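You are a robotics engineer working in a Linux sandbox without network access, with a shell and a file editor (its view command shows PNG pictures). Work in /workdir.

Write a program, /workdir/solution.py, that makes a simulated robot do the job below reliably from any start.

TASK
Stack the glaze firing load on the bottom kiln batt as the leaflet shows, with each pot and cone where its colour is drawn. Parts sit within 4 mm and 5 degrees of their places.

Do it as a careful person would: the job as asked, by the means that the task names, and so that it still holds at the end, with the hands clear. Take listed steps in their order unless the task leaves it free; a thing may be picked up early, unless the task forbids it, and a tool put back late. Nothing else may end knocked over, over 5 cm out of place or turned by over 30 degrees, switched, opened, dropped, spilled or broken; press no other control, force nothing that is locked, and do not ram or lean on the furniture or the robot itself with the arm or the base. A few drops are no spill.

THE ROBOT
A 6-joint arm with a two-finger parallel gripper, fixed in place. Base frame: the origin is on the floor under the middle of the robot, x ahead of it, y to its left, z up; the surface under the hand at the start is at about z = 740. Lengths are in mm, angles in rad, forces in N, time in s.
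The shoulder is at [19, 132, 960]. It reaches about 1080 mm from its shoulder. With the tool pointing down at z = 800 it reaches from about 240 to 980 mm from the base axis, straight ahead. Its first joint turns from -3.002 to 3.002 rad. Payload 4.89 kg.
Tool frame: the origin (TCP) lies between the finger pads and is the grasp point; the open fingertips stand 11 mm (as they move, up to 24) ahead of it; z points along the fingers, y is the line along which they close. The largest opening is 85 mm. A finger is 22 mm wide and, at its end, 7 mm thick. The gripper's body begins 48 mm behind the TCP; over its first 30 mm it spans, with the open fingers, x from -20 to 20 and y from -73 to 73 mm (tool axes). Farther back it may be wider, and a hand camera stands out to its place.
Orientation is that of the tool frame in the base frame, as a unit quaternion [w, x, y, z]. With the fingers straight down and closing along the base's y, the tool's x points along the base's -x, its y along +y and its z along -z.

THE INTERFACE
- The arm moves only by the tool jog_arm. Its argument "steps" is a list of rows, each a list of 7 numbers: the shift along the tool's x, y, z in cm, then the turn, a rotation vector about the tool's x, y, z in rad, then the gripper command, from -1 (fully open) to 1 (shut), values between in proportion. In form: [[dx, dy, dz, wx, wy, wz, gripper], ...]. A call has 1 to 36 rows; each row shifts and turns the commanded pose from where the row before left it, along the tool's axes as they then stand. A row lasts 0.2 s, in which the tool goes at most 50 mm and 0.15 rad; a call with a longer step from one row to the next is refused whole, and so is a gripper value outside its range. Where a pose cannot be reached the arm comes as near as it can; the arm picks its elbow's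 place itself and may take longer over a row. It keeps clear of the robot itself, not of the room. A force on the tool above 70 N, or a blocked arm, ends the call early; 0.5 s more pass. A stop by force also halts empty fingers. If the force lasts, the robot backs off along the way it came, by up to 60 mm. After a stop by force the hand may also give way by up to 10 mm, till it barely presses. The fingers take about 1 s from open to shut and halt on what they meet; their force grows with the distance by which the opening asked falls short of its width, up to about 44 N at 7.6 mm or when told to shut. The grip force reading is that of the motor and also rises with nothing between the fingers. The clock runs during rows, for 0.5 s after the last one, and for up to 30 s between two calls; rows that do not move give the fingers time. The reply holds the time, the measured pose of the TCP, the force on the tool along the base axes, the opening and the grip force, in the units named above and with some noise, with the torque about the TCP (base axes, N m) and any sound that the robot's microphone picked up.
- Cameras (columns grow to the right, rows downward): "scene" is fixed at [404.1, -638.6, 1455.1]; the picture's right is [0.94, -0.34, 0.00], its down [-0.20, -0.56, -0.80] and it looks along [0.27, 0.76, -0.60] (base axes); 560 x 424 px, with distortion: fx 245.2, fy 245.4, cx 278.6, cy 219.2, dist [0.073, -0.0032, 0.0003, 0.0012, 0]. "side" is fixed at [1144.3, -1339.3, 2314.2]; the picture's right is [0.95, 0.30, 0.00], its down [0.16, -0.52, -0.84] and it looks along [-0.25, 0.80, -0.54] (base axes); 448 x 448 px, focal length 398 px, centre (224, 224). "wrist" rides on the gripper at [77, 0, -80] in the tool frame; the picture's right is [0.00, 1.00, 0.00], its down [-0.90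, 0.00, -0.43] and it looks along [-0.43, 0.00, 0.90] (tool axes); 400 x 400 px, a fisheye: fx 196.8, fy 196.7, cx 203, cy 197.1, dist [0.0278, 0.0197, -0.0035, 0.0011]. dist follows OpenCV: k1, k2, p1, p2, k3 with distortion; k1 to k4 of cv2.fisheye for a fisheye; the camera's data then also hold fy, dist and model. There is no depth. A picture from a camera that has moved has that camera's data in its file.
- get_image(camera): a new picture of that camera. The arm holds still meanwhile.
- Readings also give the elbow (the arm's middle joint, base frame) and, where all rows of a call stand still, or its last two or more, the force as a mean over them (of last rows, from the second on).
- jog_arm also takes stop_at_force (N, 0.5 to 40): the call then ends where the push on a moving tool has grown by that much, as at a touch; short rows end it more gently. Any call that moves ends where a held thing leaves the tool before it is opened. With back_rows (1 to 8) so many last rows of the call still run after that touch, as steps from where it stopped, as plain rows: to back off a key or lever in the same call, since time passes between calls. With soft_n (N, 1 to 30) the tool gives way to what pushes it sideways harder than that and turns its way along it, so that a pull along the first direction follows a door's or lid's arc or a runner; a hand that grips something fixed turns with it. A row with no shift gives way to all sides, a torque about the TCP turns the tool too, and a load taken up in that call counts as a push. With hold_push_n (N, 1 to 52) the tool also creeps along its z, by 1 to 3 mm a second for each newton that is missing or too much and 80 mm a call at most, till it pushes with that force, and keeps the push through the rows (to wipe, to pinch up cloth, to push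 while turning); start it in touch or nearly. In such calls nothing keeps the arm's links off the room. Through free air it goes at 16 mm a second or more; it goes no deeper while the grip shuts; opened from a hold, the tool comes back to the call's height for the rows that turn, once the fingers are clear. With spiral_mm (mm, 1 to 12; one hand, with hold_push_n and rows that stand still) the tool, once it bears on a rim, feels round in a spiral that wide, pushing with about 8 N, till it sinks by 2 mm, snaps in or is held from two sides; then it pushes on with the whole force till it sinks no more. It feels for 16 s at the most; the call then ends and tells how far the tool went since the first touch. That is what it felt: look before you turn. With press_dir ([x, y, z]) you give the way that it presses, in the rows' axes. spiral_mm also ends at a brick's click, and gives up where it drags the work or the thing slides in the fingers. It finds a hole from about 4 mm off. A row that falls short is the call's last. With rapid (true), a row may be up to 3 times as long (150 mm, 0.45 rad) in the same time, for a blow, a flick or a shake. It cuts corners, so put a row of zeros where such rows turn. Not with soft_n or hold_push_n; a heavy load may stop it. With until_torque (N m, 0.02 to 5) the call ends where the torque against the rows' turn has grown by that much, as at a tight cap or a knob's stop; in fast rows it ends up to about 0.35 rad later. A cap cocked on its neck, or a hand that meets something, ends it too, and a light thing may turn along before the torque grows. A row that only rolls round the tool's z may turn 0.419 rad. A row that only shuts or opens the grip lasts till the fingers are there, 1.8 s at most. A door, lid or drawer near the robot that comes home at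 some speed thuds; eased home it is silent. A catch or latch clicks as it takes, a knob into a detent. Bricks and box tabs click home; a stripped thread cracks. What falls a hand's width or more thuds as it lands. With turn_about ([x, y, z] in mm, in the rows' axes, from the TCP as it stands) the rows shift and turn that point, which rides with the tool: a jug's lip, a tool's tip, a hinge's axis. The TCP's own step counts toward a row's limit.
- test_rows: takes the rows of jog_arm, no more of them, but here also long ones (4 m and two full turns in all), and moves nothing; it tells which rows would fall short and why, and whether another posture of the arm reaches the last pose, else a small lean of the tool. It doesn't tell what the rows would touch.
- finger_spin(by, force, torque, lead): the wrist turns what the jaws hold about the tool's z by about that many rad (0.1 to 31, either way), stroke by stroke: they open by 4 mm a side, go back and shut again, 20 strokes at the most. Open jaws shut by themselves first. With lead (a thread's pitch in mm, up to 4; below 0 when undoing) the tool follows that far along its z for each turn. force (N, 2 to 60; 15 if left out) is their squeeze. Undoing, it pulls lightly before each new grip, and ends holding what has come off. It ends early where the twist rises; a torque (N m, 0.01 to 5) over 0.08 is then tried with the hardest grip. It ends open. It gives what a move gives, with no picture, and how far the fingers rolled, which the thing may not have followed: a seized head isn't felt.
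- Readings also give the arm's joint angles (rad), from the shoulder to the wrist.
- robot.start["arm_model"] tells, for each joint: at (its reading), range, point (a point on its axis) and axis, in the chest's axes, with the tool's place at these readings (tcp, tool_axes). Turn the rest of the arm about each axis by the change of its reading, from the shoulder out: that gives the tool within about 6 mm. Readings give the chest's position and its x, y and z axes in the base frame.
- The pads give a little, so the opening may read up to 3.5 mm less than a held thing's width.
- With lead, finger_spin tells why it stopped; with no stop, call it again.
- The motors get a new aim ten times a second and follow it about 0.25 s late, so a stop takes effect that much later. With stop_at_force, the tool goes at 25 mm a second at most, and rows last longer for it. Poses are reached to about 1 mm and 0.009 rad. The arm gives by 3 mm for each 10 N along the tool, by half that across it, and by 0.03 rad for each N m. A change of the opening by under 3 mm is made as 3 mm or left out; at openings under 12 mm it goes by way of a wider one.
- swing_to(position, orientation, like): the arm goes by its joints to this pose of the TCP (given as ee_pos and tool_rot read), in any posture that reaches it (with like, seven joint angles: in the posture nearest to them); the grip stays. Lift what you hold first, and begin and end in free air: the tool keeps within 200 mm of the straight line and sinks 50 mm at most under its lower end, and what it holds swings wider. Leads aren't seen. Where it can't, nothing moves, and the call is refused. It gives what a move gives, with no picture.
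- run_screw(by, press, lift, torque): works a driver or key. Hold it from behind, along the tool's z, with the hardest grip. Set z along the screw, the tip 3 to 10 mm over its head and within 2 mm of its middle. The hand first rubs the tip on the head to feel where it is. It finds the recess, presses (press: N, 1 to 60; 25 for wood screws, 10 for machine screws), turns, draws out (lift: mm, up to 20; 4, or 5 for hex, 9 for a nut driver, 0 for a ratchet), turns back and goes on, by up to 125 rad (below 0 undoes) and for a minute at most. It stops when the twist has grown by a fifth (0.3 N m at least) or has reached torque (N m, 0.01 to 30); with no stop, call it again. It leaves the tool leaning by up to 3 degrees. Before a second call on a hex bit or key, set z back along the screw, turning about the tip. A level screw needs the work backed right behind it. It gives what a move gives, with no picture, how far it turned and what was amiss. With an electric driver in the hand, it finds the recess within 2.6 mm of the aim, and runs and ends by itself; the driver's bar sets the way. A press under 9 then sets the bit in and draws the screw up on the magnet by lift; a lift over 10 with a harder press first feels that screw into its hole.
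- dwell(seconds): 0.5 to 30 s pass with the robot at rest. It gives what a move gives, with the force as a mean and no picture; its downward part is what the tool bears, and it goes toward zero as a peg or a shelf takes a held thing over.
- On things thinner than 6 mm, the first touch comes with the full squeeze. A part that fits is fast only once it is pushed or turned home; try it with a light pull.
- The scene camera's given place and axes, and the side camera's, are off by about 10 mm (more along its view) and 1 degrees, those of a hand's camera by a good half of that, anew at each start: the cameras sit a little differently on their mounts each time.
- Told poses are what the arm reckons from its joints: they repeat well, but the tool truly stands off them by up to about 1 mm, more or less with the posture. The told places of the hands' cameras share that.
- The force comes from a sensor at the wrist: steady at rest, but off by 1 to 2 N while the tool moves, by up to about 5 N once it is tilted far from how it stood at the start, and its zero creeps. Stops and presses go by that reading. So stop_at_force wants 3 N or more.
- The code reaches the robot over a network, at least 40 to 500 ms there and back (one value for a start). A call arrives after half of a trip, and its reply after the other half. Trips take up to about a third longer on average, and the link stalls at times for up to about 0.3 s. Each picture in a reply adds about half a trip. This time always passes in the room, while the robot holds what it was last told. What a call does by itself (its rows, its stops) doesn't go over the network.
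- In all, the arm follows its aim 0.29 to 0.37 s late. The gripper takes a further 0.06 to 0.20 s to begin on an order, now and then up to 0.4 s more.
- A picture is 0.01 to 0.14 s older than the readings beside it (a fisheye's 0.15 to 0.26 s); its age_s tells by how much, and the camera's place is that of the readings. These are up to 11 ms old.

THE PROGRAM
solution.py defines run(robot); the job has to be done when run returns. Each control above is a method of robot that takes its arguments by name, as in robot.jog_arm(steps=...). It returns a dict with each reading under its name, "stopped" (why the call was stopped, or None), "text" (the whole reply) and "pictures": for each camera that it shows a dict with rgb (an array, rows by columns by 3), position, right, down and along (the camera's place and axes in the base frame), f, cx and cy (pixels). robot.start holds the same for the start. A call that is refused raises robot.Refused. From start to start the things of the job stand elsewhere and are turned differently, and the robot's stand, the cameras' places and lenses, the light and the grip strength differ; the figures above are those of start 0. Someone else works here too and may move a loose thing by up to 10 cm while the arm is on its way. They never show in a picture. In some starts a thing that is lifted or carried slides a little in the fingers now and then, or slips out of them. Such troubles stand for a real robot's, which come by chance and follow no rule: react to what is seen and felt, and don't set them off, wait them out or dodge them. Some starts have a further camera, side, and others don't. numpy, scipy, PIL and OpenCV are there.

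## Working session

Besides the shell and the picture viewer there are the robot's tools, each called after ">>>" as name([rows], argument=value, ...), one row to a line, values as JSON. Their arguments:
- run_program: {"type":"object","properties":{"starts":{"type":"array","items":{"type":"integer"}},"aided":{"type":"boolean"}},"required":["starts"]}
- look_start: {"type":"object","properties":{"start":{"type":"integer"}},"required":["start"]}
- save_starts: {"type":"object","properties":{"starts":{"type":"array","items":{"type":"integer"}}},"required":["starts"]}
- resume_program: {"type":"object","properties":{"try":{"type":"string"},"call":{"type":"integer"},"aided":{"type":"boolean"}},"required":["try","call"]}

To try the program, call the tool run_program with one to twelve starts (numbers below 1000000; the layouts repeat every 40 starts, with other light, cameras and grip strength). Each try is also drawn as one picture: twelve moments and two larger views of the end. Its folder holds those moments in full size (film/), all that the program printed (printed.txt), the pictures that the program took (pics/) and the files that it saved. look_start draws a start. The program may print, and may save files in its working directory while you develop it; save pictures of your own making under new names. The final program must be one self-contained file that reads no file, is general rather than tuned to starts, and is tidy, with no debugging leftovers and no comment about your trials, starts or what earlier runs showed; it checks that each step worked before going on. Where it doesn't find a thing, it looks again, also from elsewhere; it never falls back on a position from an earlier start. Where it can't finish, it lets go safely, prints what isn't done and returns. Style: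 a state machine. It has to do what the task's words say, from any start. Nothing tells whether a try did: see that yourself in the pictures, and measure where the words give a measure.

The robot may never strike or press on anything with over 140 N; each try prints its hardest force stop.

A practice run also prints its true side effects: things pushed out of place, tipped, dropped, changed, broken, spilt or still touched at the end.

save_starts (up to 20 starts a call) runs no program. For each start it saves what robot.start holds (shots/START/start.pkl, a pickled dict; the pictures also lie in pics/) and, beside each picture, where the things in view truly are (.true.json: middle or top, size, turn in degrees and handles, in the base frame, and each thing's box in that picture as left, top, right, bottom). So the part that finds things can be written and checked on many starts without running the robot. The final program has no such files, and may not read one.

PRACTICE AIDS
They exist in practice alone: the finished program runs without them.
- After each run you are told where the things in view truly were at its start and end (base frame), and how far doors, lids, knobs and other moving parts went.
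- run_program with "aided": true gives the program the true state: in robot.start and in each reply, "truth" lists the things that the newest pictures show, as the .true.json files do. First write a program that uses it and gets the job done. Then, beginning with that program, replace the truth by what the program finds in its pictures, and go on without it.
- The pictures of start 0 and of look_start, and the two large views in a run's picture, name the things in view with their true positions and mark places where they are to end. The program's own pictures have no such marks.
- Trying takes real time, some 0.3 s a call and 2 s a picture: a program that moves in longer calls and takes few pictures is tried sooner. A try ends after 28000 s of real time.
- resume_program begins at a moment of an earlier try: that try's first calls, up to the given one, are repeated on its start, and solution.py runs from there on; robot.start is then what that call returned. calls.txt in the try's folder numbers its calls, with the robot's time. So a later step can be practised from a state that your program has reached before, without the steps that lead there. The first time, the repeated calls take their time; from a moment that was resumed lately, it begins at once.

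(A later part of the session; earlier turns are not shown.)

```bash
cd /workdir && python t_end.py runs/016_*; awk '$1>=255' runs/016_start35/notes.txt | grep -v "==" | cut -c1-150
```

```text
runs/016_start20 15 worst (1.8, 'pink') dz 0 turn (1, 'white') tilt 0
runs/016_start24 15 worst (1.9, 'red') dz 0 turn (1, 'white') tilt 0
runs/016_start28 15 worst (1.6, 'white') dz 0 turn (1, 'white') tilt 0
runs/016_start31 15 worst (3.1, 'red') dz 0 turn (1, 'white') tilt 0
runs/016_start34 15 worst (2.7, 'red') dz 0 turn (0, 'yellow') tilt 0
runs/016_start35 15 worst (2.1, 'red') dz 0 turn (2, 'white') tilt 0
runs/016_start39 15 worst (1.8, 'white') dz 0 turn (1, 'shelf') tilt 0
runs/016_start41 15 worst (3.0, 'red') dz 0 turn (1, 'white') tilt 0
256 1231 check <0.5 -1.1 -0.0 y0.5 t0.0> 0.64 160
256 1231 plan step 7: terracotta holder at [0.0, -48.0] on the shelf <715.9 -243.8 749.0 y131.8 t0.0> 0.82 (2.00 None 0.00 7.00 0.00 3.14 [-0.55 0.75 
258 1237 locate [-0.46 0.27 -0.00] 0.66 0.94 169 (0.94)
261 1250 gripped <-0.3 -0.0 0.4 y0.2 t0.1> [-0.80 0.40 0.50] 28.10 35.70
263 PRINT pick: stopped in row 4: the held thing left the tool; the commanded pose is now the measured one
271 1287 found terracotta holder <713.4 -243.0 749.0 y130.1 t0.0> 0.66 597 True
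271 1287 candidates terracotta holder (<713.4 -243.0 749.5 y130.1 t0.1> 0.71 0.94) (<713.3 -242.9 765.6 y130.1 t179.8> 0.63 0.93) (<707.2 -247.4 763.4
271 1287 plan step 7: terracotta holder at [0.0, -48.0] on the shelf <713.4 -243.0 749.0 y130.1 t0.0> 0.82 (2.00 None 0.00 7.00 0.00 3.14 [-0.55 0.74 
273 1294 locate [0.07 -0.32 -0.00] 0.69 0.92 169 (0.92)
276 1304 gripped <-0.3 -0.1 0.2 y0.0 t0.3> [-0.80 0.70 0.30] 28.10 35.70
280 1327 in hand True [-0.19 0.17 0.09] -0.47 0.63 140 28.10
280 1328 track shelf <-0.4 0.9 0.0 y-0.0 t0.0> 0.67 248
281 1338 touch True [-0.00 0.51 0.72] [-0.50 0.40 0.90]
284 1344 track shelf <0.3 -0.2 0.0 y0.0 t0.0> 0.74 361
284 1344 check <0.4 -0.7 0.0 y-0.4 t0.0> 0.71 169
284 1346 plan step 8: white cone at [0.0, 0.0] on the holder <862.5 337.2 749.0 y-26.9 t0.0> 2.09 (15.00 None 0.00 4.00 0.00 0.00 [0.24 1.12 0.74 1.86
286 1351 locate [1.31 -1.05 0.00] 0.71 0.97 55 (0.99 0.98 0.79)
289 1360 gripped <-0.5 -0.3 -0.0 y-0.0 t0.3> [-0.60 0.60 0.60] 13.60 24.00
293 1372 in hand True [0.19 -0.01 -0.00] 0.08 0.51 24 13.60
293 1372 track holder <-0.0 -0.5 0.0 y0.2 t0.0> 0.77 186
295 1377 in hand False [0.53 0.32 0.55] 5.07 0.73 29 13.60
295 1377 track holder <0.2 0.3 0.0 y0.0 t0.0> 0.69 154
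297 1386 probe 0 True [0.07 -0.24 0.77] [-0.20 0.20 0.70]
300 1392 track holder <0.0 -0.1 -0.0 y-0.1 t0.0> 0.73 195
300 1392 check <-1.4 -1.3 0.0 y-127.5 t0.0> 0.77 55
300 1393 plan step 8: grey cone at [36.0, 0.0] on the holder <860.9 390.5 754.0 y-13.6 t6.7> 2.60 (15.00 None 0.00 4.00 0.14 1.05 [0.31 1.17 0.64 1.86
302 1398 locate [1.39 -0.01 0.00] 0.46 0.86 79 (0.99 0.93)
305 1404 gripped <0.0 0.1 0.4 y-0.5 t0.2> [-0.50 0.30 0.60] 15.60 28.20
308 1410 squared 21.83 14.80
311 1416 squared 9.90 13.60
315 1429 in hand True [-0.34 -0.02 -0.01] 0.10 0.12 38 13.60
315 1429 track holder <-0.1 0.2 -0.0 y0.3 t0.0> 0.71 80
317 1434 in hand True [0.53 -0.30 0.02] -0.11 0.29 35 13.60
317 1434 track holder <-0.4 0.8 -0.0 y-0.8 t0.0> 0.60 60
321 1448 probe 0 True [0.06 -0.12 16.80] [-0.30 0.20 0.70]
324 1454 in hand True [-0.18 0.23 -0.00] 0.00 0.14 36 13.60
324 1454 track holder <0.3 -1.2 -0.0 y0.7 t0.0> 0.74 80
327 1465 probe 1 True [-0.36 -0.25 16.73] [0.20 0.10 0.50]
330 1471 in hand True [-0.42 -0.30 -0.00] -0.04 0.26 34 13.60
330 1471 track holder <-0.2 -0.1 -0.0 y0.1 t0.0> 0.57 60
332 1480 probe 2 True [0.69 -0.17 16.89] [-0.10 0.30 0.30]
336 1502 probe 3 True [0.79 0.79 16.69] [-0.40 -0.20 0.90]
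341 1532 probe 4 True [-0.51 1.35 16.30] [-0.70 0.40 0.00]
345 1554 probe 5 True [-1.37 0.14 15.81] [-0.40 0.10 0.60]
350 1583 probe 6 True [-0.57 -0.92 15.80] [-0.30 0.20 0.60]
354 1604 probe 7 True [0.59 -0.47 16.19] [-0.30 0.10 0.80]
357 1613 in hand True [0.62 -0.01 0.01] -0.06 0.14 34 13.60
357 1613 track holder <0.2 -1.2 -0.0 y-2.2 t0.0> 0.74 80
360 1628 probe 8 True [1.85 0.14 16.32] [-0.40 0.50 0.70]
365 1657 probe 9 True [1.54 1.30 16.43] [-0.80 0.30 0.40]
369 1678 probe 10 True [-0.06 2.03 16.01] [-0.30 0.40 1.10]
372 1687 probe 11 True [-0.66 1.93 15.91] [-0.30 0.50 1.00]
376 1700 probe 12 True [-1.86 1.63 15.61] [0.00 0.30 1.00]
380 1713 probe 13 True [-2.36 -0.27 15.41] [-0.30 0.30 0.40]
383 1718 in hand True [0.96 0.24 0.01] 0.03 0.31 37 13.60
383 1718 track holder <-0.8 -1.1 -0.0 y-0.7 t0.0> 0.66 61
387 1731 probe 14 True [-2.33 -1.11 15.87] [0.00 0.30 1.20]
392 1748 probe 15 True [-0.12 -1.93 15.85] [-0.30 -0.10 1.00]
397 1767 probe 16 True [0.98 -1.84 15.98] [-0.70 -0.10 0.90]
400 1775 probe 17 True [1.56 -0.79 15.97] [-0.30 0.50 1.10]
401 PRINT place: the cone doesn't go home
404 1786 in hand False [-5.77 1.04 6.48] 0.75 0.50 48 13.60
406 1790 in hand True [0.24 -0.09 -0.00] 0.06 0.53 46 13.60
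407 1795 touch True [-0.75 -0.08 -2.22] [-0.30 0.00 0.80]
410 1799 check <2.1 -1.0 -0.0 y-114.0 t0.0> 0.54 55
410 1800 plan step 8: red cone at [-36.0, 0.0] on the holder <863.5 456.7 749.0 y90.9 t0.0> 2.49 (15.00 None 0.00 4.00 0.14 5.24 [0.37 1.22 0.59 1.94 
412 1805 locate [-0.56 1.30 0.00] 0.57 0.99 79 (0.91)
415 1811 gripped <0.3 0.3 0.4 y-0.1 t0.3> [-0.20 0.00 0.80] 13.60 37.10
419 1826 in hand True [0.51 0.32 0.01] -0.01 0.49 39 13.60
419 1827 track holder <-0.9 -0.4 0.0 y-1.4 t0.0> 0.66 150
421 1834 in hand True [0.17 0.19 0.00] 0.00 0.40 34 13.60
421 1834 track holder <0.1 -0.1 0.0 y-0.0 t0.0> 0.55 121
422 1851 probe 0 True [-0.67 0.58 0.49] [-0.30 0.40 0.70]
425 1859 track holder <0.9 0.5 0.0 y0.0 t0.0> 0.64 143
425 1859 check <-0.5 -0.2 -0.0 y-115.9 t0.0> 0.70 79
425 1861 plan step 8: grey cone at [36.0, 0.0] on the holder <758.6 -187.4 749.0 y-128.9 t0.0> 2.14 (15.00 None 0.00 4.00 0.00 3.14 [-0.45 0.77 1.45 2
427 1871 locate [5.70 -0.76 -0.00] 0.52 0.88 55 (0.74)
433 1891 recheck grey cone <761.7 -186.4 748.5 y-79.7 t0.1> 0.65 213
433 1891 found grey cone <761.6 -186.5 749.0 y-79.7 t0.0> 0.65 213 True
433 1893 plan step 8: grey cone at [36.0, 0.0] on the holder <761.6 -186.5 749.0 y-79.7 t0.0> 2.14 (15.00 None 0.00 4.00 0.00 1.05 [-0.44 0.78 1.43 2.
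435 1905 locate [1.32 -0.55 -0.00] 0.72 0.89 79 (0.91)
438 1914 gripped <0.1 -0.2 -0.0 y-0.1 t0.2> [-0.30 0.40 0.60] 13.60 37.00
442 1930 in hand True [-0.10 0.14 -0.01] 0.08 0.50 34 13.60
442 1930 track holder <-0.5 -0.5 -0.0 y0.2 t0.0> 0.79 74
444 1938 in hand True [0.52 -0.10 0.01] 0.05 0.43 33 13.60
444 1938 track holder <-0.2 0.6 0.0 y-0.6 t0.0> 0.72 58
446 1956 probe 0 True [0.19 -0.37 0.32] [-0.50 -0.20 0.90]
449 1966 track holder <0.4 -0.3 0.0 y0.2 t0.0> 0.71 140
449 1966 check <-1.6 0.0 -0.0 y121.9 t0.0> 0.56 79
455 1985 track shelf <-0.3 -0.4 0.0 y-0.1 t0.0> 0.61 1144
455 1985 review step 6: pink pot at [-66.0, 36.0] on the shelf <0.2 -1.3 0.0 y9.1 t0.0> 0.51 339
455 1985 review step 6: green pot at [66.0, 36.0] on the shelf <-0.5 -1.3 0.0 y1.2 t0.0> 0.58 339
455 1985 review step 7: terracotta holder at [0.0, -48.0] on the shelf <-0.2 -4.1 0.0 y-4.4 t0.0> 0.59 510
455 1986 plan step 7: terracotta holder at [0.0, -48.0] on the shelf <898.9 151.6 825.5 y125.2 t0.0> 0.89 (2.00 None 0.00 7.00 0.14 3.14 [0.06 0.98 0.
457 1994 locate [-0.20 -0.57 0.00] 0.65 0.77 138 (0.57 0.75 0.83 0.86)
457 1994 track shelf <-0.3 0.3 0.0 y0.0 t0.0> 0.72 361
460 2012 gripped <0.1 -0.3 0.0 y-0.0 t0.0> [-0.40 0.20 0.40] 28.10 35.50
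461 2024 nudged [-0.09 0.28 0.69]
464 2032 track shelf <0.4 0.1 0.0 y-0.1 t0.0> 0.73 364
464 2032 check <0.2 -0.9 -0.0 y0.3 t0.0> 0.60 137
470 2051 track shelf <0.1 -0.2 0.0 y0.0 t0.0> 0.62 1170
470 2052 review step 6: pink pot at [-66.0, 36.0] on the shelf <0.2 -1.2 0.0 y5.4 t0.0> 0.50 339
470 2052 review step 6: green pot at [66.0, 36.0] on the shelf <-0.6 -1.2 0.0 y0.7 t0.0> 0.57 339
470 2052 review step 7: terracotta holder at [0.0, -48.0] on the shelf <0.2 -0.9 0.0 y0.2 t0.0> 0.56 527
470 2052 review step 8: red cone at [-36.0, 0.0] on the holder <1.2 -0.2 -0.0 y-3.8 t0.1> 0.52 188
470 2052 review step 8: white cone at [0.0, 0.0] on the holder <-0.4 0.7 -0.0 y-4.2 t0.1> 0.59 212
470 2052 review step 8: grey cone at [36.0, 0.0] on the holder <-0.1 0.1 0.0 y1.1 t0.1> 0.47 211
471 PRINT The load is stacked.
```

```bash
cd /workdir && grep -n "grey cone" runs/016_start35/notes.txt | head -8 | cut -c1-400; cat src/g_search.py
```

```text
36: 46  238 found grey cone <863.2 397.0 749.0 y-31.1 t0.0> 0.42 315 True
37: 46  238 candidates grey cone (<863.3 396.5 750.4 y-31.2 t1.0> 0.49 0.90)
267:244 1161 recheck grey cone <860.9 390.5 754.0 y-13.6 t6.7> 0.45 174
268:244 1161 found grey cone <860.9 390.5 754.0 y-13.6 t6.7> 0.45 174 False
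326:300 1393 plan step 8: grey cone at [36.0, 0.0] on the holder <860.9 390.5 754.0 y-13.6 t6.7> 2.60 (15.00 None 0.00 4.00 0.14 1.05 [0.31 1.17 0.64 1.86 1.59 -0.50])
395:425 1861 plan step 8: grey cone at [36.0, 0.0] on the holder <758.6 -187.4 749.0 y-128.9 t0.0> 2.14 (15.00 None 0.00 4.00 0.00 3.14 [-0.45 0.77 1.45 2.21 1.57 -1.34])
399:433 1891 recheck grey cone <761.7 -186.4 748.5 y-79.7 t0.1> 0.65 213
400:433 1891 found grey cone <761.6 -186.5 749.0 y-79.7 t0.0> 0.65 213 True
from f_fit import *
# ---------------------------------------------------------------- searching for parts

LOOSE = np.array([15, 15, 5, 0.15, 0.15, 0.4])
PLATE = np.array([30, 30, 2, 1e-4, 1e-4, 0.5])
FIRM, SLID = np.array([1.2, 0.5, 0.15, 0.01, 0.01, 0.02]), np.array([2.5, 0.5, 2.5, 0.02, 0.1, 0.03])
SWINGS = np.radians([0, 8, -8, 17, -17, 28, -28])
SLIDES = [(0, down) for down in range(-4, 25, 4)] + [(ahead, down) for ahead in (-12, -6, 6, 12) for down in (0, 7)]
SHELF_REST_Z = BOARD_Z + 20.0
FOUND, SURE = 0.26, 0.45
TILE = 72.0


class Part(Body):
    """A body of a known kind and colour."""

    def __init__(self, kind, colour, pose, give=LOOSE):
        super().__init__(kind.shape, pose, give, colour)
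        self.kind, self.held, self.views = kind, False, []

    @property
    def sunk(self):
        """A standing cone's foot is out of sight in its hole."""
        return 12.0 if self.kind is CONES and self.pose.tilt < 0.5 and not self.held else -np.inf

    @property
    def score(self):
        return self.support * self.match

    @property
    def rank(self):
        """The score, with a lead for parts that stand as they should."""
        return self.score * (1.0 if self.pose.tilt < 0.7 else 0.7)

    def copy(self, pose=None, give=None):
        twin = copy.copy(self)
        twin.pose, twin.give, twin.views = pose or self.pose, self.give if give is None else give, []
        return twin


def unhidden(view, colour, known):
    """1 where the picture can tell about this colour: not on the hand, the leaflet or things of that colour."""
    screens = [body for body in known if body.colour == colour or body.shape is LEAFLET]
    key = tuple(body.pose for body in screens)
    if view.maps.get("screens") != key:
        view.maps["screens"], view.maps["unhidden"] = key, view.clear * (1 - view.covered(screens))
    return view.maps["unhidden"]


class Volume:
    """A grid of points over a level frame, which tells where all views agree on a colour."""

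    def __init__(self, views, frame, size, step, heights):
        self.views, self.frame, self.step, self.heights = views, frame, step, np.asarray(heights, float)
        self.xs, self.ys = (np.arange(-half, half + 1, step) for half in np.array(size) / 2)
        x, y = np.meshgrid(self.xs, self.ys)
        plan = frame.to_world(np.dstack([x, y, np.full(x.shape, -frame.p[2])]))
        self.pixels = [np.vstack([view.pixels(plan + z * UP).round().astype(np.int16) for z in heights]) for view in views]
        self.weights = [(400 / np.linalg.norm(plan + np.mean(heights) * UP - view.place.p, axis=2)).astype(np.float32) ** 2
                        for view in views]

    def agreement(self, colour, known=()):
        votes, voters, layout = 0.0, 0.25, (len(self.heights), len(self.ys), len(self.xs))
        for view, pixels, weight in zip(self.views, self.pixels, self.weights):
            say = weight * sample(unhidden(view, colour, known), pixels).reshape(layout)
            votes, voters = votes + say * view.likeness(colour, pixels).reshape(layout), voters + say
        return votes / voters

    def tiles(self, colour, known):
        """The middles of the square tiles in which some of the colour shows."""
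        patches = cv2.blur(self.agreement(colour, known).max(0), (4, 4)) > 0.6
        rows, columns = np.nonzero(patches)
        cells = np.unique(np.column_stack([self.xs[columns], self.ys[rows]]) // TILE, axis=0)
        return [self.frame @ flat_pose(*(cell + 0.5) * TILE, 0) for cell in cells]

    def lookup(self, agreement, points):
        """The agreement at points of the room."""
        x, y, _ = np.moveaxis(self.frame.to_local(points), -1, 0)
        level = np.interp(points[..., 2], self.heights, np.arange(len(self.heights)))
        return ndimage.map_coordinates(agreement, [level, (y - self.ys[0]) / self.step, (x - self.xs[0]) / self.step],
                                       order=1)

    def response(self, agreement, shape, pose):
        """For each place, how much better the colour is agreed on inside the shape than around it."""
        half = int(shape.radius / self.step) + 3
        x, y = np.meshgrid(*[self.step * np.arange(-half, half + 1)] * 2)
        heights = pose.to_world(shape.corners)[:, 2]
        inside = around = count = 0.0
        for level, z in zip(agreement, self.heights):
            if heights.min() < z < heights.max():
                gap = shape.gap(pose.to_local(np.dstack([x, y, np.full(x.shape, z)])))
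                core = (gap < 0).astype(np.float32)
                rim = cv2.dilate(core, np.ones((7, 7))) - cv2.dilate(core, np.ones((3, 3)))
                if core.any():
                    kernel = core - rim * core.sum() / rim.sum()
                    inside, count = inside + cv2.filter2D(level, -1, kernel, borderType=cv2.BORDER_CONSTANT), count + core.sum()
        return inside / count if count else np.zeros_like(agreement[0])

    def guesses(self, kind, colour, known, floors, count):
        """Likely poses for parts of a kind, as (strength, pose), the likeliest first."""
        agreement, found = self.agreement(colour, known), []
        for rest in kind.rests:
            poses = [rest.pose(yaw, floor) for floor in floors for yaw in rest.headings]
            responses = np.array([self.response(agreement, kind.shape, pose) for pose in poses])
            best = responses.max(0)
            for _ in range(count):
                row, column = np.unravel_index(best.argmax(), best.shape)
                if best[row, column] < 0.15:
                    break
                spot = self.frame @ flat_pose(self.xs[column], self.ys[row], -self.frame.p[2])
                pose = poses[responses[:, row, column].argmax()]
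                found.append((float(best[row, column]), [spot @ flat_pose(0, 0, 0, turn) @ pose for turn in rest.turns]))
                cv2.circle(best, (int(column), int(row)), int(max(22.0, 0.6 * kind.shape.radius) / self.step), 0, -1)
        return sorted(found, key=lambda guess: -guess[0])


def nearest_views(views, point, count, known=()):
    """The views that show the point from closest by."""
    screens = [body for body in known if body.shape is LEAFLET]
    showing = [view for view in views if view.shows(view.pixels(point))[0]
               and not any(screen.hides(point[None], view.place.p)[0] for screen in screens)]
    return sorted(showing, key=lambda view: np.linalg.norm(view.place.p - point))[:count]


def colour_inside(body, views, others=()):
    """How much the visible points of a body look like its colour. A white flank takes the colour of its floor."""
    points, inside = body.shape.roof(body.pose.R[2]) if body.colour == "white" else body.shape.inner, []
    points = body.pose.to_world(points[points[:, 2] > body.sunk])
    for view in views:
        pixels = view.pixels(points)
        keep = view.shows(pixels)
        for other in in_the_way(others, body, view.place.p):
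            keep &= ~other.hides(points, view.place.p)
        inside.extend(view.likeness(body.colour, pixels[None])[0][keep])
    return inside


def colour_match(body, views, others=()):
    """How much of the body has its colour, less how much of its surroundings has."""
    inside, outside = colour_inside(body, views, others), []
    for view in views:
        _, pixels, normals, kinds = visible_contour(body, view, in_the_way(others, body, view.place.p))
        around = (pixels + 3.5 * normals)[None, kinds == OUTLINE]
        if around.size:
            usable = sample(unhidden(view, body.colour, others), around) > 0
            outside.extend(view.likeness(body.colour, around)[usable])
    return float(np.mean(inside) - sum(outside) / (len(outside) + 20)) if len(inside) > 10 else 0.0


def refine(part, views, others=(), rough_give=None, rough=(7, 5, 3), axes=np.eye(3)):
    """A copy of the part, fitted by its edges and rated. With a rough give it is first fitted by its colour."""
    fitted = part.copy(give=rough_give)
    if rough_give is not None:
        fit([fitted], views, rough, by_colour=True, others=others, axes=axes)
    fitted.give = part.give
    fit([fitted], views, (3.5, 2.5, 1.5, 1.5), others=others, axes=axes)
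    fitted.match = colour_match(fitted, views, others)
    return fitted


def settle(part, views, others=()):
    """The best of several fits that begin a few millimetres round the part's pose; near ones are preferred."""
    tries = [refine(part, views, others), refine(part, views, others, part.give, (5, 3))]
    tries += [refine(part.copy(part.pose.shifted(shift)), views, others) for shift in ring(3.0, 0, count=5)]
    return max(tries, key=lambda one: one.support * np.exp(-(np.linalg.norm(one.centre - part.centre) / 12) ** 2))


def polish(part, views, others=()):
    """The best of several fits for a part that may also be tilted."""
    tries = [refine(part, views, others, give) for give in (None, LEVEL, LOOSE)]
    start = max(tries[:2], key=lambda one: one.score)
    for lean in 0.25 * np.array([(1, 0, 0), (-1, 0, 0), (0, 1, 0), (0, -1, 0)]):
        tries.append(refine(part.copy(start.pose.turned(lean, start.centre)), views, others))
    return max(tries, key=lambda one: one.score)


def right_way_round(part, views, others):
    """The part's pose; a lying prop's is turned end for end if its white spigot shows at the other end."""

    def spigot_shows(pose):
        spigot, stem = (Body(shape, pose, colour="white") for shape in (SPIGOT, STEM))
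        return np.subtract(colour_inside(spigot, views, [stem, *others]), 0.6).sum()

    if part.kind is not PROPS or abs(part.pose.R[2, 2]) > 0.7:
        return part.pose
    return max(part.pose, part.pose @ Pose(rot(OVERTURNED), PROP_HEIGHT * UP), key=spigot_shows)


def find_in_hand(part, view, holds, others):
    """The held part as the view shows it: in one of the holds that it had, unless it has plainly slid or swung."""
    tool = view.tool
    pads, across = tool.to_world((0, 0, fingertip(view.opening) - 9)), tool.R[:, 1]

    def fitted(pose, give, reaches):
        one = part.copy(pose, give)
        fit([one], [view], reaches, others=others, axes=tool.R)
        return one

    def coloured(one):
        return np.mean(colour_inside(one, [view], others) or 0.0)

    def gain(one):
        """How many more edge points it explains, less a toll for the slide and the swing."""
        slide = (one.pose.to_world(firm.pose.to_local(pads)) - pads) / [4, 4, 12]
        toll = 4 + 0.05 * one.seen + slide @ slide + (apart(one.pose, firm.pose)[1] / 0.25) ** 2
        return one.support * one.seen - firm.support * max(firm.seen, one.seen) - toll if one.support > 0.35 else -1

    last = part.copy(tool @ holds[-1], FIRM)
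    shown, unscreened = (len(visible_contour(last, view, screens)[0]) for screens in (others, ()))
    if shown < 0.7 * unscreened:
        return last
    fits = [(fitted(tool @ hold, FIRM, reaches), (tool @ hold).to_world(part.shape.middle))
            for hold in holds for reaches in ((3, 2, 1.5, 1.5), (1.5, 1.5), (0.8,))]
    firm = max(fits, key=lambda pair: pair[0].support - 0.03 * np.linalg.norm(pair[0].centre - pair[1]) ** 2)[0]
    tries = [fitted(last.pose.turned(swing * across, pads).shifted(ahead * np.cross(across, UP) - down * UP),
                    SLID, (5, 3, 2, 1.5, 1.5)) for swing in SWINGS for ahead, down in SLIDES]
    slid = [one for one in tries if gain(one) > 0 and coloured(one) > coloured(firm) - 0.15]
    return max(slid, key=gain, default=firm)


def rides_on(body, base):
    """Whether a body stands in a hollow of another."""
    shape, seats = HOLLOWS.get(base.shape, (None, None))
    return (body.shape is shape and body.pose.tilt < 0.3
            and np.linalg.norm(base.pose.to_world(seats) - body.pose.p, axis=1).min() < 7)


def overlap(a, b):
    """Whether two bodies claim much of the same space."""
    if np.linalg.norm(a.centre - b.centre) > a.shape.radius + b.shape.radius or rides_on(a, b) or rides_on(b, a):
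        return False
    return max((one.gap(other.pose.to_world(other.shape.inner)) < 0).mean() for one, other in ((a, b), (b, a))) > 0.15


def outline_guesses(views, tiles, kind, known, count):
    """Likely poses by edges alone, for a part that doesn't stand out in colour. The tiles lie on their floors."""
    steps = np.arange(1.5 - TILE / 2, TILE / 2, 3.0)
    shifts = np.array([(x, y, 0) for x in steps for y in steps])
    grains, found = {}, []
    for view in views:
        explained = view.covered([body for body in known if body.shape not in (BATT, SHELF)], 3)
        for plate in (body for body in known if body.shape in (BATT, SHELF)):
            for column, row in visible_contour(plate, view)[1]:
                cv2.circle(explained, (round(column), round(row)), 3, 1, -1)
        grains[view] = view.grain * (view.clear * (1 - explained))[..., None]
    for tile in tiles:
        near = nearest_views(views, tile.p + 20 * UP, 4, known)
        for rest in kind.rests:
            for yaw in rest.headings:
                body, scores = Body(kind.shape, tile @ rest.pose(yaw)), np.zeros(len(shifts))
                for view in near:
                    points, _, normals, _ = (a[::3] for a in visible_contour(body, view))
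                    if len(points):
                        pixels = view.pixels(body.pose.to_world(points) + (shifts @ tile.R.T)[:, None])
                        x, y = normals.T
                        scores += (sample(grains[view], pixels) * np.c_[x * x - y * y, 2 * x * y]).sum(2).mean(1)
                spot = tile @ Pose(p=shifts[scores.argmax()])
                found.append((scores.max() / (len(near) + 1), [spot @ rest.pose(yaw + turn) for turn in rest.turns]))
    chosen = []
    for strength, poses in sorted(found, key=lambda guess: -guess[0])[:40]:
        if all(np.linalg.norm(poses[0].p - other[0].p) > 14 for _, other in chosen):
            chosen.append((strength, poses))
    return chosen[:count]


def fit_guesses(guesses, kind, colour, views, known):
    """A fitted and rated part for each guess that is worth it."""
    parts = []
    for strength, poses in guesses:
        if strength > 0.4 * guesses[0][0]:
            tries = [Part(kind, colour, pose) for pose in poses]
            near = nearest_views(views, tries[0].centre, 5, known)
            best = max((refine(one, near, known, give) for one in tries for give in (LEVEL, None)), key=lambda one: one.score)
            if best.score > 0.2 and not any(overlap(best, other) and best.rank < 0.5 * other.rank for other in parts):
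                best = max(best, polish(best, near, known), key=lambda one: one.score)
            best.views = near
            parts.append(best)
    return parts


def find_plates(views, camera):
    """The batt and the shelf, or None. They also calibrate the camera."""
    volume = Volume(views, flat_pose(500, 100, 0), (1200, 2000), 8, [TABLE_Z + 6, SHELF_REST_Z + 4])
    pairs = [(strength + other_strength, batt[0], shelf[0])
             for strength, batt in volume.guesses(BATTS, "white", [], [TABLE_Z], 3)
             for other_strength, shelf in volume.guesses(SHELVES, "white", [], [SHELF_REST_Z], 3)
             if np.linalg.norm(batt[0].p - shelf[0].p) > 140]
    for _, batt, shelf in sorted(pairs, key=lambda pair: -pair[0]):
        plates = [Part(BATTS, "white", batt, LEVEL), Part(SHELVES, "white", shelf, PLATE)]
        fit(plates, views, (10, 8, 6), by_colour=True, camera=camera)
        fit(plates, views, (5, 4, 3, 2), camera=camera)
        for shifts in (ring(10.0, 0, count=6), []):
            for plate in plates:
                reseat(plate, views, shifts)
            fit(plates, views, (4, 3, 2, 1.5, 1.5), camera=camera)
        if min(plate.support for plate in plates) > 0.38:
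            return plates
        camera.correct(np.zeros(6))
    return None


def reseat(plate, views, shifts=()):
    """Put a plate where it fits best: either way round, and from its own or a shifted start."""
    tries = [plate.copy(plate.pose.shifted(shift) @ flat_pose(0, 0, 0, turn)) for shift in [0.0, *shifts] for turn in BOTH_WAYS]
    for one in tries:
        fit([one], views, (4, 3, 2, 1.5) if len(shifts) else (2, 1.5))
    plate.pose = max(tries, key=lambda one: one.support).pose


def colour_cast(plates, views):
    """How the light tints what is white."""
    colours = [np.zeros((0, 3))]
    for plate in plates:
        for view in nearest_views(views, plate.centre, 5):
            pixels = view.pixels(plate.pose.to_world(plate.shape.roof(UP)))
            colours.append(sample(view.smooth, pixels[None])[0][view.shows(pixels)])
    colours = np.vstack(colours)
    colours = colours[colours.max(1) < 250]
    return np.median(tints(colours), 1) - PLATE_TINT if len(colours) > 60 else np.zeros(2)


def find_leaflet(views, plates):
    """The leaflet that faces the batt, or None."""
    batt = plates[0].pose
    volume = Volume(views, flat_pose(*batt.p[:2], 0), (1400, 1400), 10, np.arange(745, 1040, 20))
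    agreement = volume.agreement("white", plates)
    across, up = np.linspace(-195, 195, 5), np.linspace(15, 290, 5)
    page = [(x, y, 0) for x in across for y in up]
    beside = ([(x, y, 0) for x in (-226, 226) for y in up] + [(x, 320, 0) for x in across]
              + [(x, -8, 14) for x in np.repeat(across, 2)])
    weights = np.repeat([1 / len(page), -1 / len(beside)], [len(page), len(beside)])
    slope = Pose(rot((LEAFLET_SLOPE, 0, 0)), (0, 0, TABLE_Z + 3.5))
    offsets = np.array([(x, y, 0) for x in range(-360, 361, 15) for y in range(75, 480, 15)], float)
    guesses = []
    for yaw in np.radians(np.arange(0, 360, 5)):
        facing = flat_pose(*batt.p[:2], 0, yaw)
        scores = volume.lookup(agreement, facing.to_world(offsets[:, None] + slope.to_world(page + beside))) @ weights
        guesses.append((scores.max(), facing @ slope.shifted(offsets[scores.argmax()])))
    leaflets = [Body(LEAFLET, pose, LEVEL, "white") for _, pose in sorted(guesses, key=lambda guess: -guess[0])[:3]]
    for leaflet in leaflets:
        fit([leaflet], views, (14, 10, 7, 5, 3), by_colour=True)
        fit([leaflet], views, (4, 3, 2, 1.5))
    best = max(leaflets, key=lambda leaflet: leaflet.support)
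    return best if best.support > 0.25 else None


def find_boards(views, frame, size, known):
    """The wooden boards that the parts are laid out on."""
    boards = []
    for _, (pose,) in Volume(views, frame, size, 6, [BOARD_Z - 1]).guesses(BOARDS, "board", [], [TABLE_Z], 3):
        board = Body(BOARD, pose, LEVEL, "board")
        fit([board], views, (12, 8, 5), by_colour=True, others=known)
        fit([board], views, (4, 3, 2), others=known)
        if board.support > 0.3 and not any(overlap(board, other) for other in boards):
            boards.append(board)
    return boards


# ---------------------------------------------------------------- reading the leaflet

POT_COLOURS = ["blue", "yellow", "teal", "pink", "green"]

# Where the page shows the pots on the setters (step 3), and the pots and cones of the finished load.
DRAWN_LOWER_POTS = [(34.5, 238.5), (47.2, 223.0), (73.0, 233.0)]
DRAWN_UPPER_POTS = [(-120.5, 78.5), (-75.5, 70.5)]
DRAWN_CONES = [(-117.5, 61.0), (-104.8, 59.5), (-93.1, 58.5)]


def drawn_colours(view, leaflet, spots, half_width):
    """The colour that a view shows at each spot of the page."""
    patch = np.array([(x, y, 0) for x in np.linspace(-half_width, half_width, 5) for y in np.linspace(-3, 3, 7)])
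    pixels = view.pixels(leaflet.pose.to_world(np.array([(*spot, 0) for spot in spots])[:, None] + patch))
    if not sample(view.clear, pixels).all():
        return None
    return np.median(sample(view.rgb, pixels), axis=1)


def name_pots(colours, cast):
    """The names of the five pots' colours, or None if they aren't plain."""
    drawn = np.column_stack(tints(colours)) - cast - NEUTRAL
    known = np.array([COLOURS[name][:2] for name in POT_COLOURS]) - NEUTRAL
    agreement = unit(drawn) @ unit(known).T
    best = agreement.argmax(1)
    plain = len(set(best)) == 5 and agreement.max(1).min() > 0.8 and np.linalg.norm(drawn, axis=1).min() > 0.12
    return [POT_COLOURS[index] for index in best] if plain else None


def name_cones(colours):
    """The names of the three cones' colours, or None if they aren't plain."""
    redness, brightness = tints(colours)[0], colours.mean(1)
    *others, red = np.argsort(redness)
    grey, white = sorted(others, key=lambda index: brightness[index])
    if redness[red] - redness[others].max() < 0.15 or brightness[white] < 1.25 * brightness[grey]:
        return None
    return [{red: "red", white: "white", grey: "grey"}[index] for index in range(3)]
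```

```bash
cd /workdir && awk '$1>=200 && $1<=256' runs/016_start35/notes.txt | cut -c1-190; cat dev.py | head -80; cat mkstates.py
```

```text
202  992 probe 0 True [-0.34 0.72 1.00] [-0.70 0.50 -2.50]
202  992 == RELEASE
204  998 == CHECK
205  999 track batt <-0.0 -0.0 -0.0 y-0.1 t0.0> 0.94 46
205  999 check <0.1 -0.9 0.0 y0.4 t0.0> 0.66 358
205  999 == CHOOSE
205 1002 plan step 6: pink pot at [-66.0, 36.0] on the shelf <824.9 -179.6 749.0 y77.0 t0.0> 0.61 (39 12 0.00 7.00 0.00 [-0.40 0.89 1.18 2.07 1.57 -0.44])
205 1002 == LOCATE
207 1011 locate [0.61 -0.05 0.00] 0.64 0.99 109 (0.98 0.99)
207 1011 == PICK
210 1022 gripped <-0.1 0.0 -0.2 y-0.1 t0.3> [-0.60 0.40 2.70] 45.60 35.80
212 1028 == CARRY
213 1035 == PLACE
214 1036 in hand True [0.62 0.07 -0.02] 0.08 0.57 87 45.60
214 1037 track shelf <0.5 -0.4 0.0 y0.0 t0.0> 0.55 380
215 1046 touch True [0.18 0.09 0.75] [-0.30 0.40 0.70]
215 1046 == RELEASE
217 1053 == CHECK
218 1054 track shelf <-0.3 -0.1 0.0 y-0.1 t0.0> 0.65 470
218 1054 check <0.2 -0.9 0.0 y-27.5 t0.0> 0.52 107
218 1054 == CHOOSE
218 1056 plan step 6: green pot at [66.0, 36.0] on the shelf <824.4 -254.5 749.0 y91.3 t0.0> 0.61 (39 12 0.00 7.00 0.00 [-0.49 0.94 1.09 2.03 1.57 -1.30])
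218 1056 == LOCATE
220 1064 locate [0.41 0.09 0.00] 0.58 0.98 105 (0.99)
220 1064 == PICK
223 1073 gripped <-0.3 -0.1 0.4 y0.4 t0.2> [-0.50 0.40 0.40] 45.60 36.10
225 1081 == CARRY
226 1091 == PLACE
227 1093 in hand True [0.34 0.13 -0.03] -0.11 0.61 87 45.60
227 1093 track shelf <-0.1 0.1 0.0 y-0.1 t0.0> 0.62 391
228 1101 touch True [0.55 -0.18 0.65] [-0.20 0.30 0.50]
228 1101 == RELEASE
230 1106 == CHECK
231 1107 track shelf <0.0 0.1 0.0 y0.1 t0.0> 0.69 439
231 1107 check <-0.4 -0.9 -0.0 y-15.1 t0.0> 0.60 105
231 1107 == CHOOSE
231 1107 plan step 7: terracotta holder at [0.0, -48.0] on the shelf <933.9 355.6 749.0 y123.6 t0.0> inf None
231 1115 plan aside holder 6.24 (2.00 None 0 7.00 -0.59 0.00 True 66.72 [0.34 1.20 0.86 2.55 1.92 -2.57] <715.3 -244.9 749.0 y131.3 t0.0>)
231 1119 plan drag 0.56 ([-36.00 -0.00 11.00] <953.2 325.5 786.6 y-167.1 t154.2> [0.21 1.17 0.84 2.46 1.56 -0.02] <918.2 347.9 749.0 y87.0 t0.0>)
231 1119 == LOCATE
233 1132 locate [-0.22 0.22 0.00] 0.73 0.91 205 (0.91 0.95 0.99 0.97)
233 1132 == DRAG
236 1141 hooked <-0.0 -0.4 -0.1 y-0.2 t0.4> [0.03 -0.36 0.12] [0.50 -0.20 2.60]
237 1145 dragged False [-37.87 -13.86 -1.38] [0.60 0.40 -0.50]
238 1146 == SEEK
244 1161 recheck terracotta holder <910.2 347.9 749.3 y108.1 t1.0> 0.58 579
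244 1161 found terracotta holder <910.0 347.9 749.0 y108.1 t0.0> 0.57 583 True
244 1161 recheck red cone <863.3 455.9 749.9 y91.9 t1.0> 0.54 158
244 1161 found red cone <863.5 456.7 749.0 y90.9 t0.0> 0.55 158 True
244 1161 recheck white cone <862.2 337.3 751.9 y-26.6 t0.4> 0.68 189
244 1161 found white cone <862.5 337.2 749.0 y-26.9 t0.0> 0.58 189 True
244 1161 recheck grey cone <860.9 390.5 754.0 y-13.6 t6.7> 0.45 174
244 1161 found grey cone <860.9 390.5 754.0 y-13.6 t6.7> 0.45 174 False
244 1161 == CHOOSE
244 1162 plan step 7: terracotta holder at [0.0, -48.0] on the shelf <910.0 347.9 749.0 y108.1 t0.0> inf None
244 1171 plan aside holder 6.30 (2.00 None 15 7.00 -0.59 3.14 True 48.88 [0.07 1.24 0.66 1.90 0.98 1.59] <715.3 -244.9 749.0 y131.3 t0.0>)
244 1171 == LOCATE
246 1180 locate [0.22 -0.58 0.00] 0.57 0.79 160 (0.81 0.99 0.96 0.90)
246 1180 == PICK
249 1189 gripped <0.9 0.4 -1.4 y0.0 t0.3> [-0.40 1.00 4.50] 28.10 36.40
251 1196 == CARRY
252 1214 == PLACE
253 1224 touch True [-0.15 0.18 0.13] [-0.70 0.40 1.10]
253 1224 == RELEASE
255 1230 == CHECK
256 1231 check <0.5 -1.1 -0.0 y0.5 t0.0> 0.64 160
256 1231 == CHOOSE
256 1231 plan step 7: terracotta holder at [0.0, -48.0] on the shelf <715.9 -243.8 749.0 y131.8 t0.0> 0.82 (2.00 None 0.00 7.00 0.00 3.14 [-0.55 0.75 1.53 2.28 1.57 0.29])
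256 1231 == LOCATE
import sys,pickle,glob,os,time; sys.path.insert(0,'/workdir/src')
import importlib
for f in sorted(glob.glob('/workdir/src/[a-j]_*.py')):
    globals().update(vars(importlib.import_module(os.path.basename(f)[:-3])))
np.set_printoptions(suppress=True,linewidth=200)
def load(path):
    L=pickle.load(open(path+'/log.pkl','rb'))
    s=L[0]['state']; cam=Camera(L[0]['pictures']['wrist'],Pose(rotation_of(s['tool_rot']),s['ee_pos']))
    V=[];T={}
    for l in L:
        v=View(l['pictures']['wrist'],cam,l['state']['width']); v.tag=l.get('tag'); v.truth=l.get('truth',[]); V.append(v)
        for t in l.get('truth',[]): T[(t['name'],tuple(t['centre']))]=t
    return cam,V,list(T.values())
def named(T,n): return [t for t in T if n in t['name']]
def tpose(t): return flat_pose(*t['centre'][:2],t['foot_top_z'][0],np.radians(t['yaw']))
def overlay(v,bodies,zoom=3,centre=None,half=None,others=()):
    im=cv2.resize(v.rgb.astype(np.uint8)[:,:,::-1],None,fx=zoom,fy=zoom,interpolation=cv2.INTER_CUBIC).copy()
    m=cv2.resize(v.clear.astype(np.float32),None,fx=zoom,fy=zoom); cs,_=cv2.findContours((m>.5).astype(np.uint8),cv2.RETR_LIST,cv2.CHAIN_APPROX_NONE); cv2.drawContours(im,cs,-1,(255,255,0),1)
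    for b in bodies:
        _,px,_,k=visible_contour(b,v,[o for o in [*bodies,*others] if o is not b])
        for p,kk in zip((px+.5)*zoom-.5,k): cv2.circle(im,tuple((p*16).round().astype(int)),12,[(0,0,255),(255,0,255),(0,200,0)][kk],-1,cv2.LINE_AA,4)
    if centre is not None:
        c=((v.pixels(np.asarray(centre,float))+.5)*zoom).astype(int); h=int(half*zoom)
        im=cv2.copyMakeBorder(im,2000,2000,2000,2000,cv2.BORDER_CONSTANT)[c[1]-h+2000:c[1]+h+2000,c[0]-h+2000:c[0]+h+2000]
    return im
def sheet(ims,n,name='v/a.png'):
    ims=list(ims)
    while len(ims)%n: ims.append(np.zeros_like(ims[0]))
    cv2.imwrite(name,np.vstack([np.hstack(ims[i:i+n]) for i in range(0,len(ims),n)]))
RUNS=sorted(glob.glob('/workdir/runs/007_*'))+sorted(glob.glob('/workdir/runs/006_*'))
def calibrated(r):
    cam,V,T=load(r)
    b=Body(BATT,tpose(named(T,'batt')[0]),LEVEL); s=Body(SHELF,tpose(named(T,'shelf')[0]),LEVEL*[1,1,100,1,1,1])
    fit([b,s],V,(10,8,6,4,3,2,1.5,1.5),camera=cam); cam.calibrated=True
    for v in V: v.forget()
    return cam,V,T,b,s

def setup(r):
    cam,V,T=load(r); O=[v for v in V if v.tag=='over']
    P=find_plates(O,cam); cam.calibrated=True
    for v in V: v.forget()
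    fit(P,V,(3,2,1.5,1.5),camera=cam)
    L=find_leaflet(O,P)
    return cam,V,T,P,L
def F(x,n=1): return np.round(np.asarray(x,float),n).tolist()
KINDS={k.name:k for k in(BATTS,SHELVES,SETTERS,POTS,PROPS,HOLDERS,CONES)}
def dataset(name):
    r=glob.glob('/workdir/runs/'+name)[0]; st,L,*rest=pickle.load(open(r+'/log.pkl','rb'))
    D=pickle.load(open(r+'/set.pkl','rb')) if os.path.exists(r+'/set.pkl') else rest[1]
    cam=Camera(st['pictures']['wrist'],Pose(rotation_of(st['tool_rot']),st['ee_pos'])); cam.told_mount=Pose(*D['mount']); cam.correct(D['error']); cam.calibrated=True
    leaflet=Body(LEAFLET,Pose(*D['leaflet']),LEVEL,'white'); V=[]
    for k in D['looks']:
        o=L[k['call']-1][2]; v=View(o['pictures']['wrist'],cam,k['width']); v.call,v.state,v.truth=k['call'],k['state'],o.get('truth',[]); v.parts=[]; v.part=None; v.leaflet=leaflet
        for n,c,p,held,placed,mine in k['parts']:
            q=Part(KINDS[n],c,Pose(*p)); q.held,q.placed=held,placed; v.parts.append(q)
            if mine: v.part=q
        v.goal=k['goal'] and Pose(*k['goal']); V.append(v)
    return cam,V
def of(v,kind): return next(p for p in v.parts if p.kind is kind)
def rest(v,p): return [q for q in v.parts if q is not p]+[v.leaflet]
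import builtins
def _f(x):
    if isinstance(x, Pose): return "<%.1f %.1f %.1f y%.0f t%.0f>" % (*x.p, np.degrees(x.yaw), np.degrees(x.tilt))
    if isinstance(x, (float, np.floating)): return "%.2f" % x
    if isinstance(x, np.ndarray): return "[" + " ".join(_f(v) for v in x) + "]"
    if isinstance(x, (tuple, list)): return "(" + " ".join(_f(v) for v in x) + ")"
    return str(x)
builtins.note=lambda *a: os.environ.get('LOUD') and print(*map(_f,a),flush=True)
def truth_of(start):
    import json; T={}
    for f in glob.glob(f'/workdir/shots/{start%40}/pics/*.true.json'):
        J=json.load(open(f))
        for t in (J if isinstance(J,list) else J['things']): T[(t['name'],tuple(t['centre']))]=t
    return list(T.values())
def from_pics(name,first=0,last=10**9,widths=85):
    import json
    V=[];cam=None
    for f in sorted(glob.glob(f'/workdir/runs/{name}/pics/*_wrist.json')):
        J=json.load(open(f)); J['rgb']=cv2.imread(f[:-4]+'png')[:,:,::-1]; n=int(os.path.basename(f)[:3])
        if cam is None: cam=Camera(J,Pose(rotation_of([0,0,1,0]),np.array(J['position'])-rotation_of([0,0,1,0])@[77,0,-80]))
import sys,pickle,rp,re
tail=open('/workdir/dev_tail.py').read(); code=tail[tail.index('def _state(job)'):tail.index('def note(')]
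upto=int(sys.argv[1])
for name in sys.argv[2:]:
    r='/workdir/runs/'+name; st,L,_=pickle.load(open(r+'/log.pkl','rb')); m=rp.module(r+'/solution.py'); exec(code,vars(m)); S=[]
    def note(*a):
        if a[0]=='==' and job.bench: S.append((len(m._LOG),a[1],m._state(job)))
    m.note=note; m.snap=lambda *a,**k:None; m.print=lambda *a:None
    job=m.Job(m._Rec(rp.Fake(st,L,upto)))
    try: job.run()
    except rp.Stop: pass
    pickle.dump(S,open(r+'/states.pkl','wb')); print(name,len(m._LOG),len(L),flush=True)
```

```bash
cd /workdir && sed -n 80,140p dev.py; cat dev_tail.py
```

```text
        if cam is None: cam=Camera(J,Pose(rotation_of([0,0,1,0]),np.array(J['position'])-rotation_of([0,0,1,0])@[77,0,-80]))
        elif first<=n<=last: V.append(View(J,cam,widths))
    return cam,V
from functools import lru_cache
@lru_cache(None)
def rundata(name):
    r='/workdir/runs/'+name; st,L,_=pickle.load(open(r+'/log.pkl','rb')); return st,L,pickle.load(open(r+'/states.pkl','rb'))
def bench_at(name,call,state=None):
    st,L,S=rundata(name); c,n,D=[s for s in S if s[0]<=call and state in(None,s[1])][-1]
    B=Bench([],Body(LEAFLET,Pose(*D['leaflet']),LEVEL,'white')); B.places=places_for(['blue','yellow','teal','pink','green'],['red','white','grey']); B.mine=None
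    B.boards=[Body(BOARD,Pose(*p),LEVEL,'board') for p in D['boards']]; B.fixtures=[Body(RACK if r else BATTENS,Pose(*p)) for r,p in D['fixtures']]
    for k,col,p,held,i,mine,standing in D['parts']:
        q=Part(KINDS[k],col,Pose(*p),STANDING if standing else LOOSE); q.held=held; B.parts.append(q)
        if i is not None: B.places[i].part=q
        if mine: B.mine=q
    for pl in B.places:
        if pl.part: pl.seat=B.only(pl.base).pose.inv()@pl.part.pose
    cam=Camera(st['pictures']['wrist'],Pose(rotation_of(st['tool_rot']),st['ee_pos'])); cam.told_mount=Pose(*D['mount']); cam.correct(D['error']); cam.calibrated=True; cam.cast=D['cast']
    B.cam,B.name,B.D=cam,name,D
    return B
def views_at(B,a,b):
    L=rundata(B.name)[1]; V=[]
    for i in range(a,b+1):
        if L[i-1][0]=='get_image':
            w=next(L[j][2]['width'] for j in range(i-2,-1,-1) if L[j][0]!='get_image'); v=View(L[i-1][2]['pictures']['wrist'],B.cam,w); v.call=i; v.truth=L[i-1][2].get('truth',[]); V.append(v)
    return V
def true_at(name,call,what):
    return [(t['name'],t['centre'],t['yaw'],t['tilt']) for t in rundata(name)[1][call-1][2].get('truth',[]) if what in t['name']]

import pickle, time, os, traceback
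_T0 = time.time(); _SN = []; _LOG = []
def _f(x):
    if isinstance(x, Pose):
        return "<%.1f %.1f %.1f y%.1f t%.1f>" % (*x.p, np.degrees(x.yaw), np.degrees(x.tilt))
    if isinstance(x, (bool, np.bool_)): return str(bool(x))
    if isinstance(x, (float, np.floating)): return "%.2f" % x
    if isinstance(x, np.ndarray): return "[" + " ".join(_f(v) for v in x) + "]"
    if isinstance(x, (tuple, list)): return "(" + " ".join(_f(v) for v in x) + ")"
    return str(x)
_NOTES = []; _STATES = []
def _state(job):
    b, m, c = job.bench, job.move, job.arm.camera; P = lambda p: p and (p.R, p.p)
    return dict(parts=[(p.kind.name, p.colour, P(p.pose), p.held, next((i for i, q in enumerate(b.places) if q.part is p), None), bool(m and m.part is p), p.give is STANDING) for p in b.parts],
                leaflet=P(b.leaflet.pose), boards=[P(x.pose) for x in b.boards], fixtures=[(x.shape is RACK, P(x.pose)) for x in b.fixtures],
                mount=P(c.told_mount), error=c.error, cast=c.cast, move=m and dict(goal=P(m.goal), hold=P(m.hold), tool=P(m.tool), place=m.place and b.places.index(m.place)))
def note(*a):
    _NOTES.append("%3d %4.0f " % (len(_LOG), time.time() - _T0) + " ".join(_f(x) for x in a))
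    if a[0] == "==" and JOB.bench: _STATES.append((len(_LOG), a[1], _state(JOB)))
    if os.environ.get("LOUD"): print(_NOTES[-1], flush=True)
def snap(view, bodies, others, zoom=2):
    im = cv2.resize(view.rgb.astype(np.uint8)[:, :, ::-1], None, fx=zoom, fy=zoom, interpolation=cv2.INTER_CUBIC).copy()
    for b in bodies:
        _, px, _, k = visible_contour(b, view, in_the_way(others, b, view.place.p))
        for p, kk in zip((px + .5) * zoom - .5, k):
            cv2.circle(im, tuple((p * 16).round().astype(int)), 12, [(0, 0, 255), (255, 0, 255), (0, 200, 0)][kk], -1, cv2.LINE_AA, 4)
    _SN.append(("s%03d" % len(_LOG), cv2.imencode(".jpg", im, [1, 88])[1]))
class _Rec:
    def __init__(s, r): s.r, s.start, s.Refused = r, r.start, r.Refused
    def __getattr__(s, n):
        def f(**k):
            o = getattr(s.r, n)(**k); _LOG.append((n, k, o)); return o
        return f
_print = print
def print(*a, **k):
    _NOTES.append("%3d PRINT " % len(_LOG) + " ".join(map(str, a))); _print(*a)
def run(robot):
    global JOB
    try:
        JOB = Job(_Rec(robot)); JOB.run()
    except Exception as e:
        if type(e).__name__ == "Stop": raise
        print(traceback.format_exc()[-600:])
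    finally:
        if not os.environ.get("LOUD"):
            open("notes.txt", "w").write("\n".join(_NOTES) + "\n")
            pickle.dump((robot.start, _LOG, _SN), open("log.pkl", "wb")); pickle.dump(_STATES, open("states.pkl", "wb"))
            _print("calls", len(_LOG), "real", round(time.time() - _T0), "cpu", round(time.process_time()))
```

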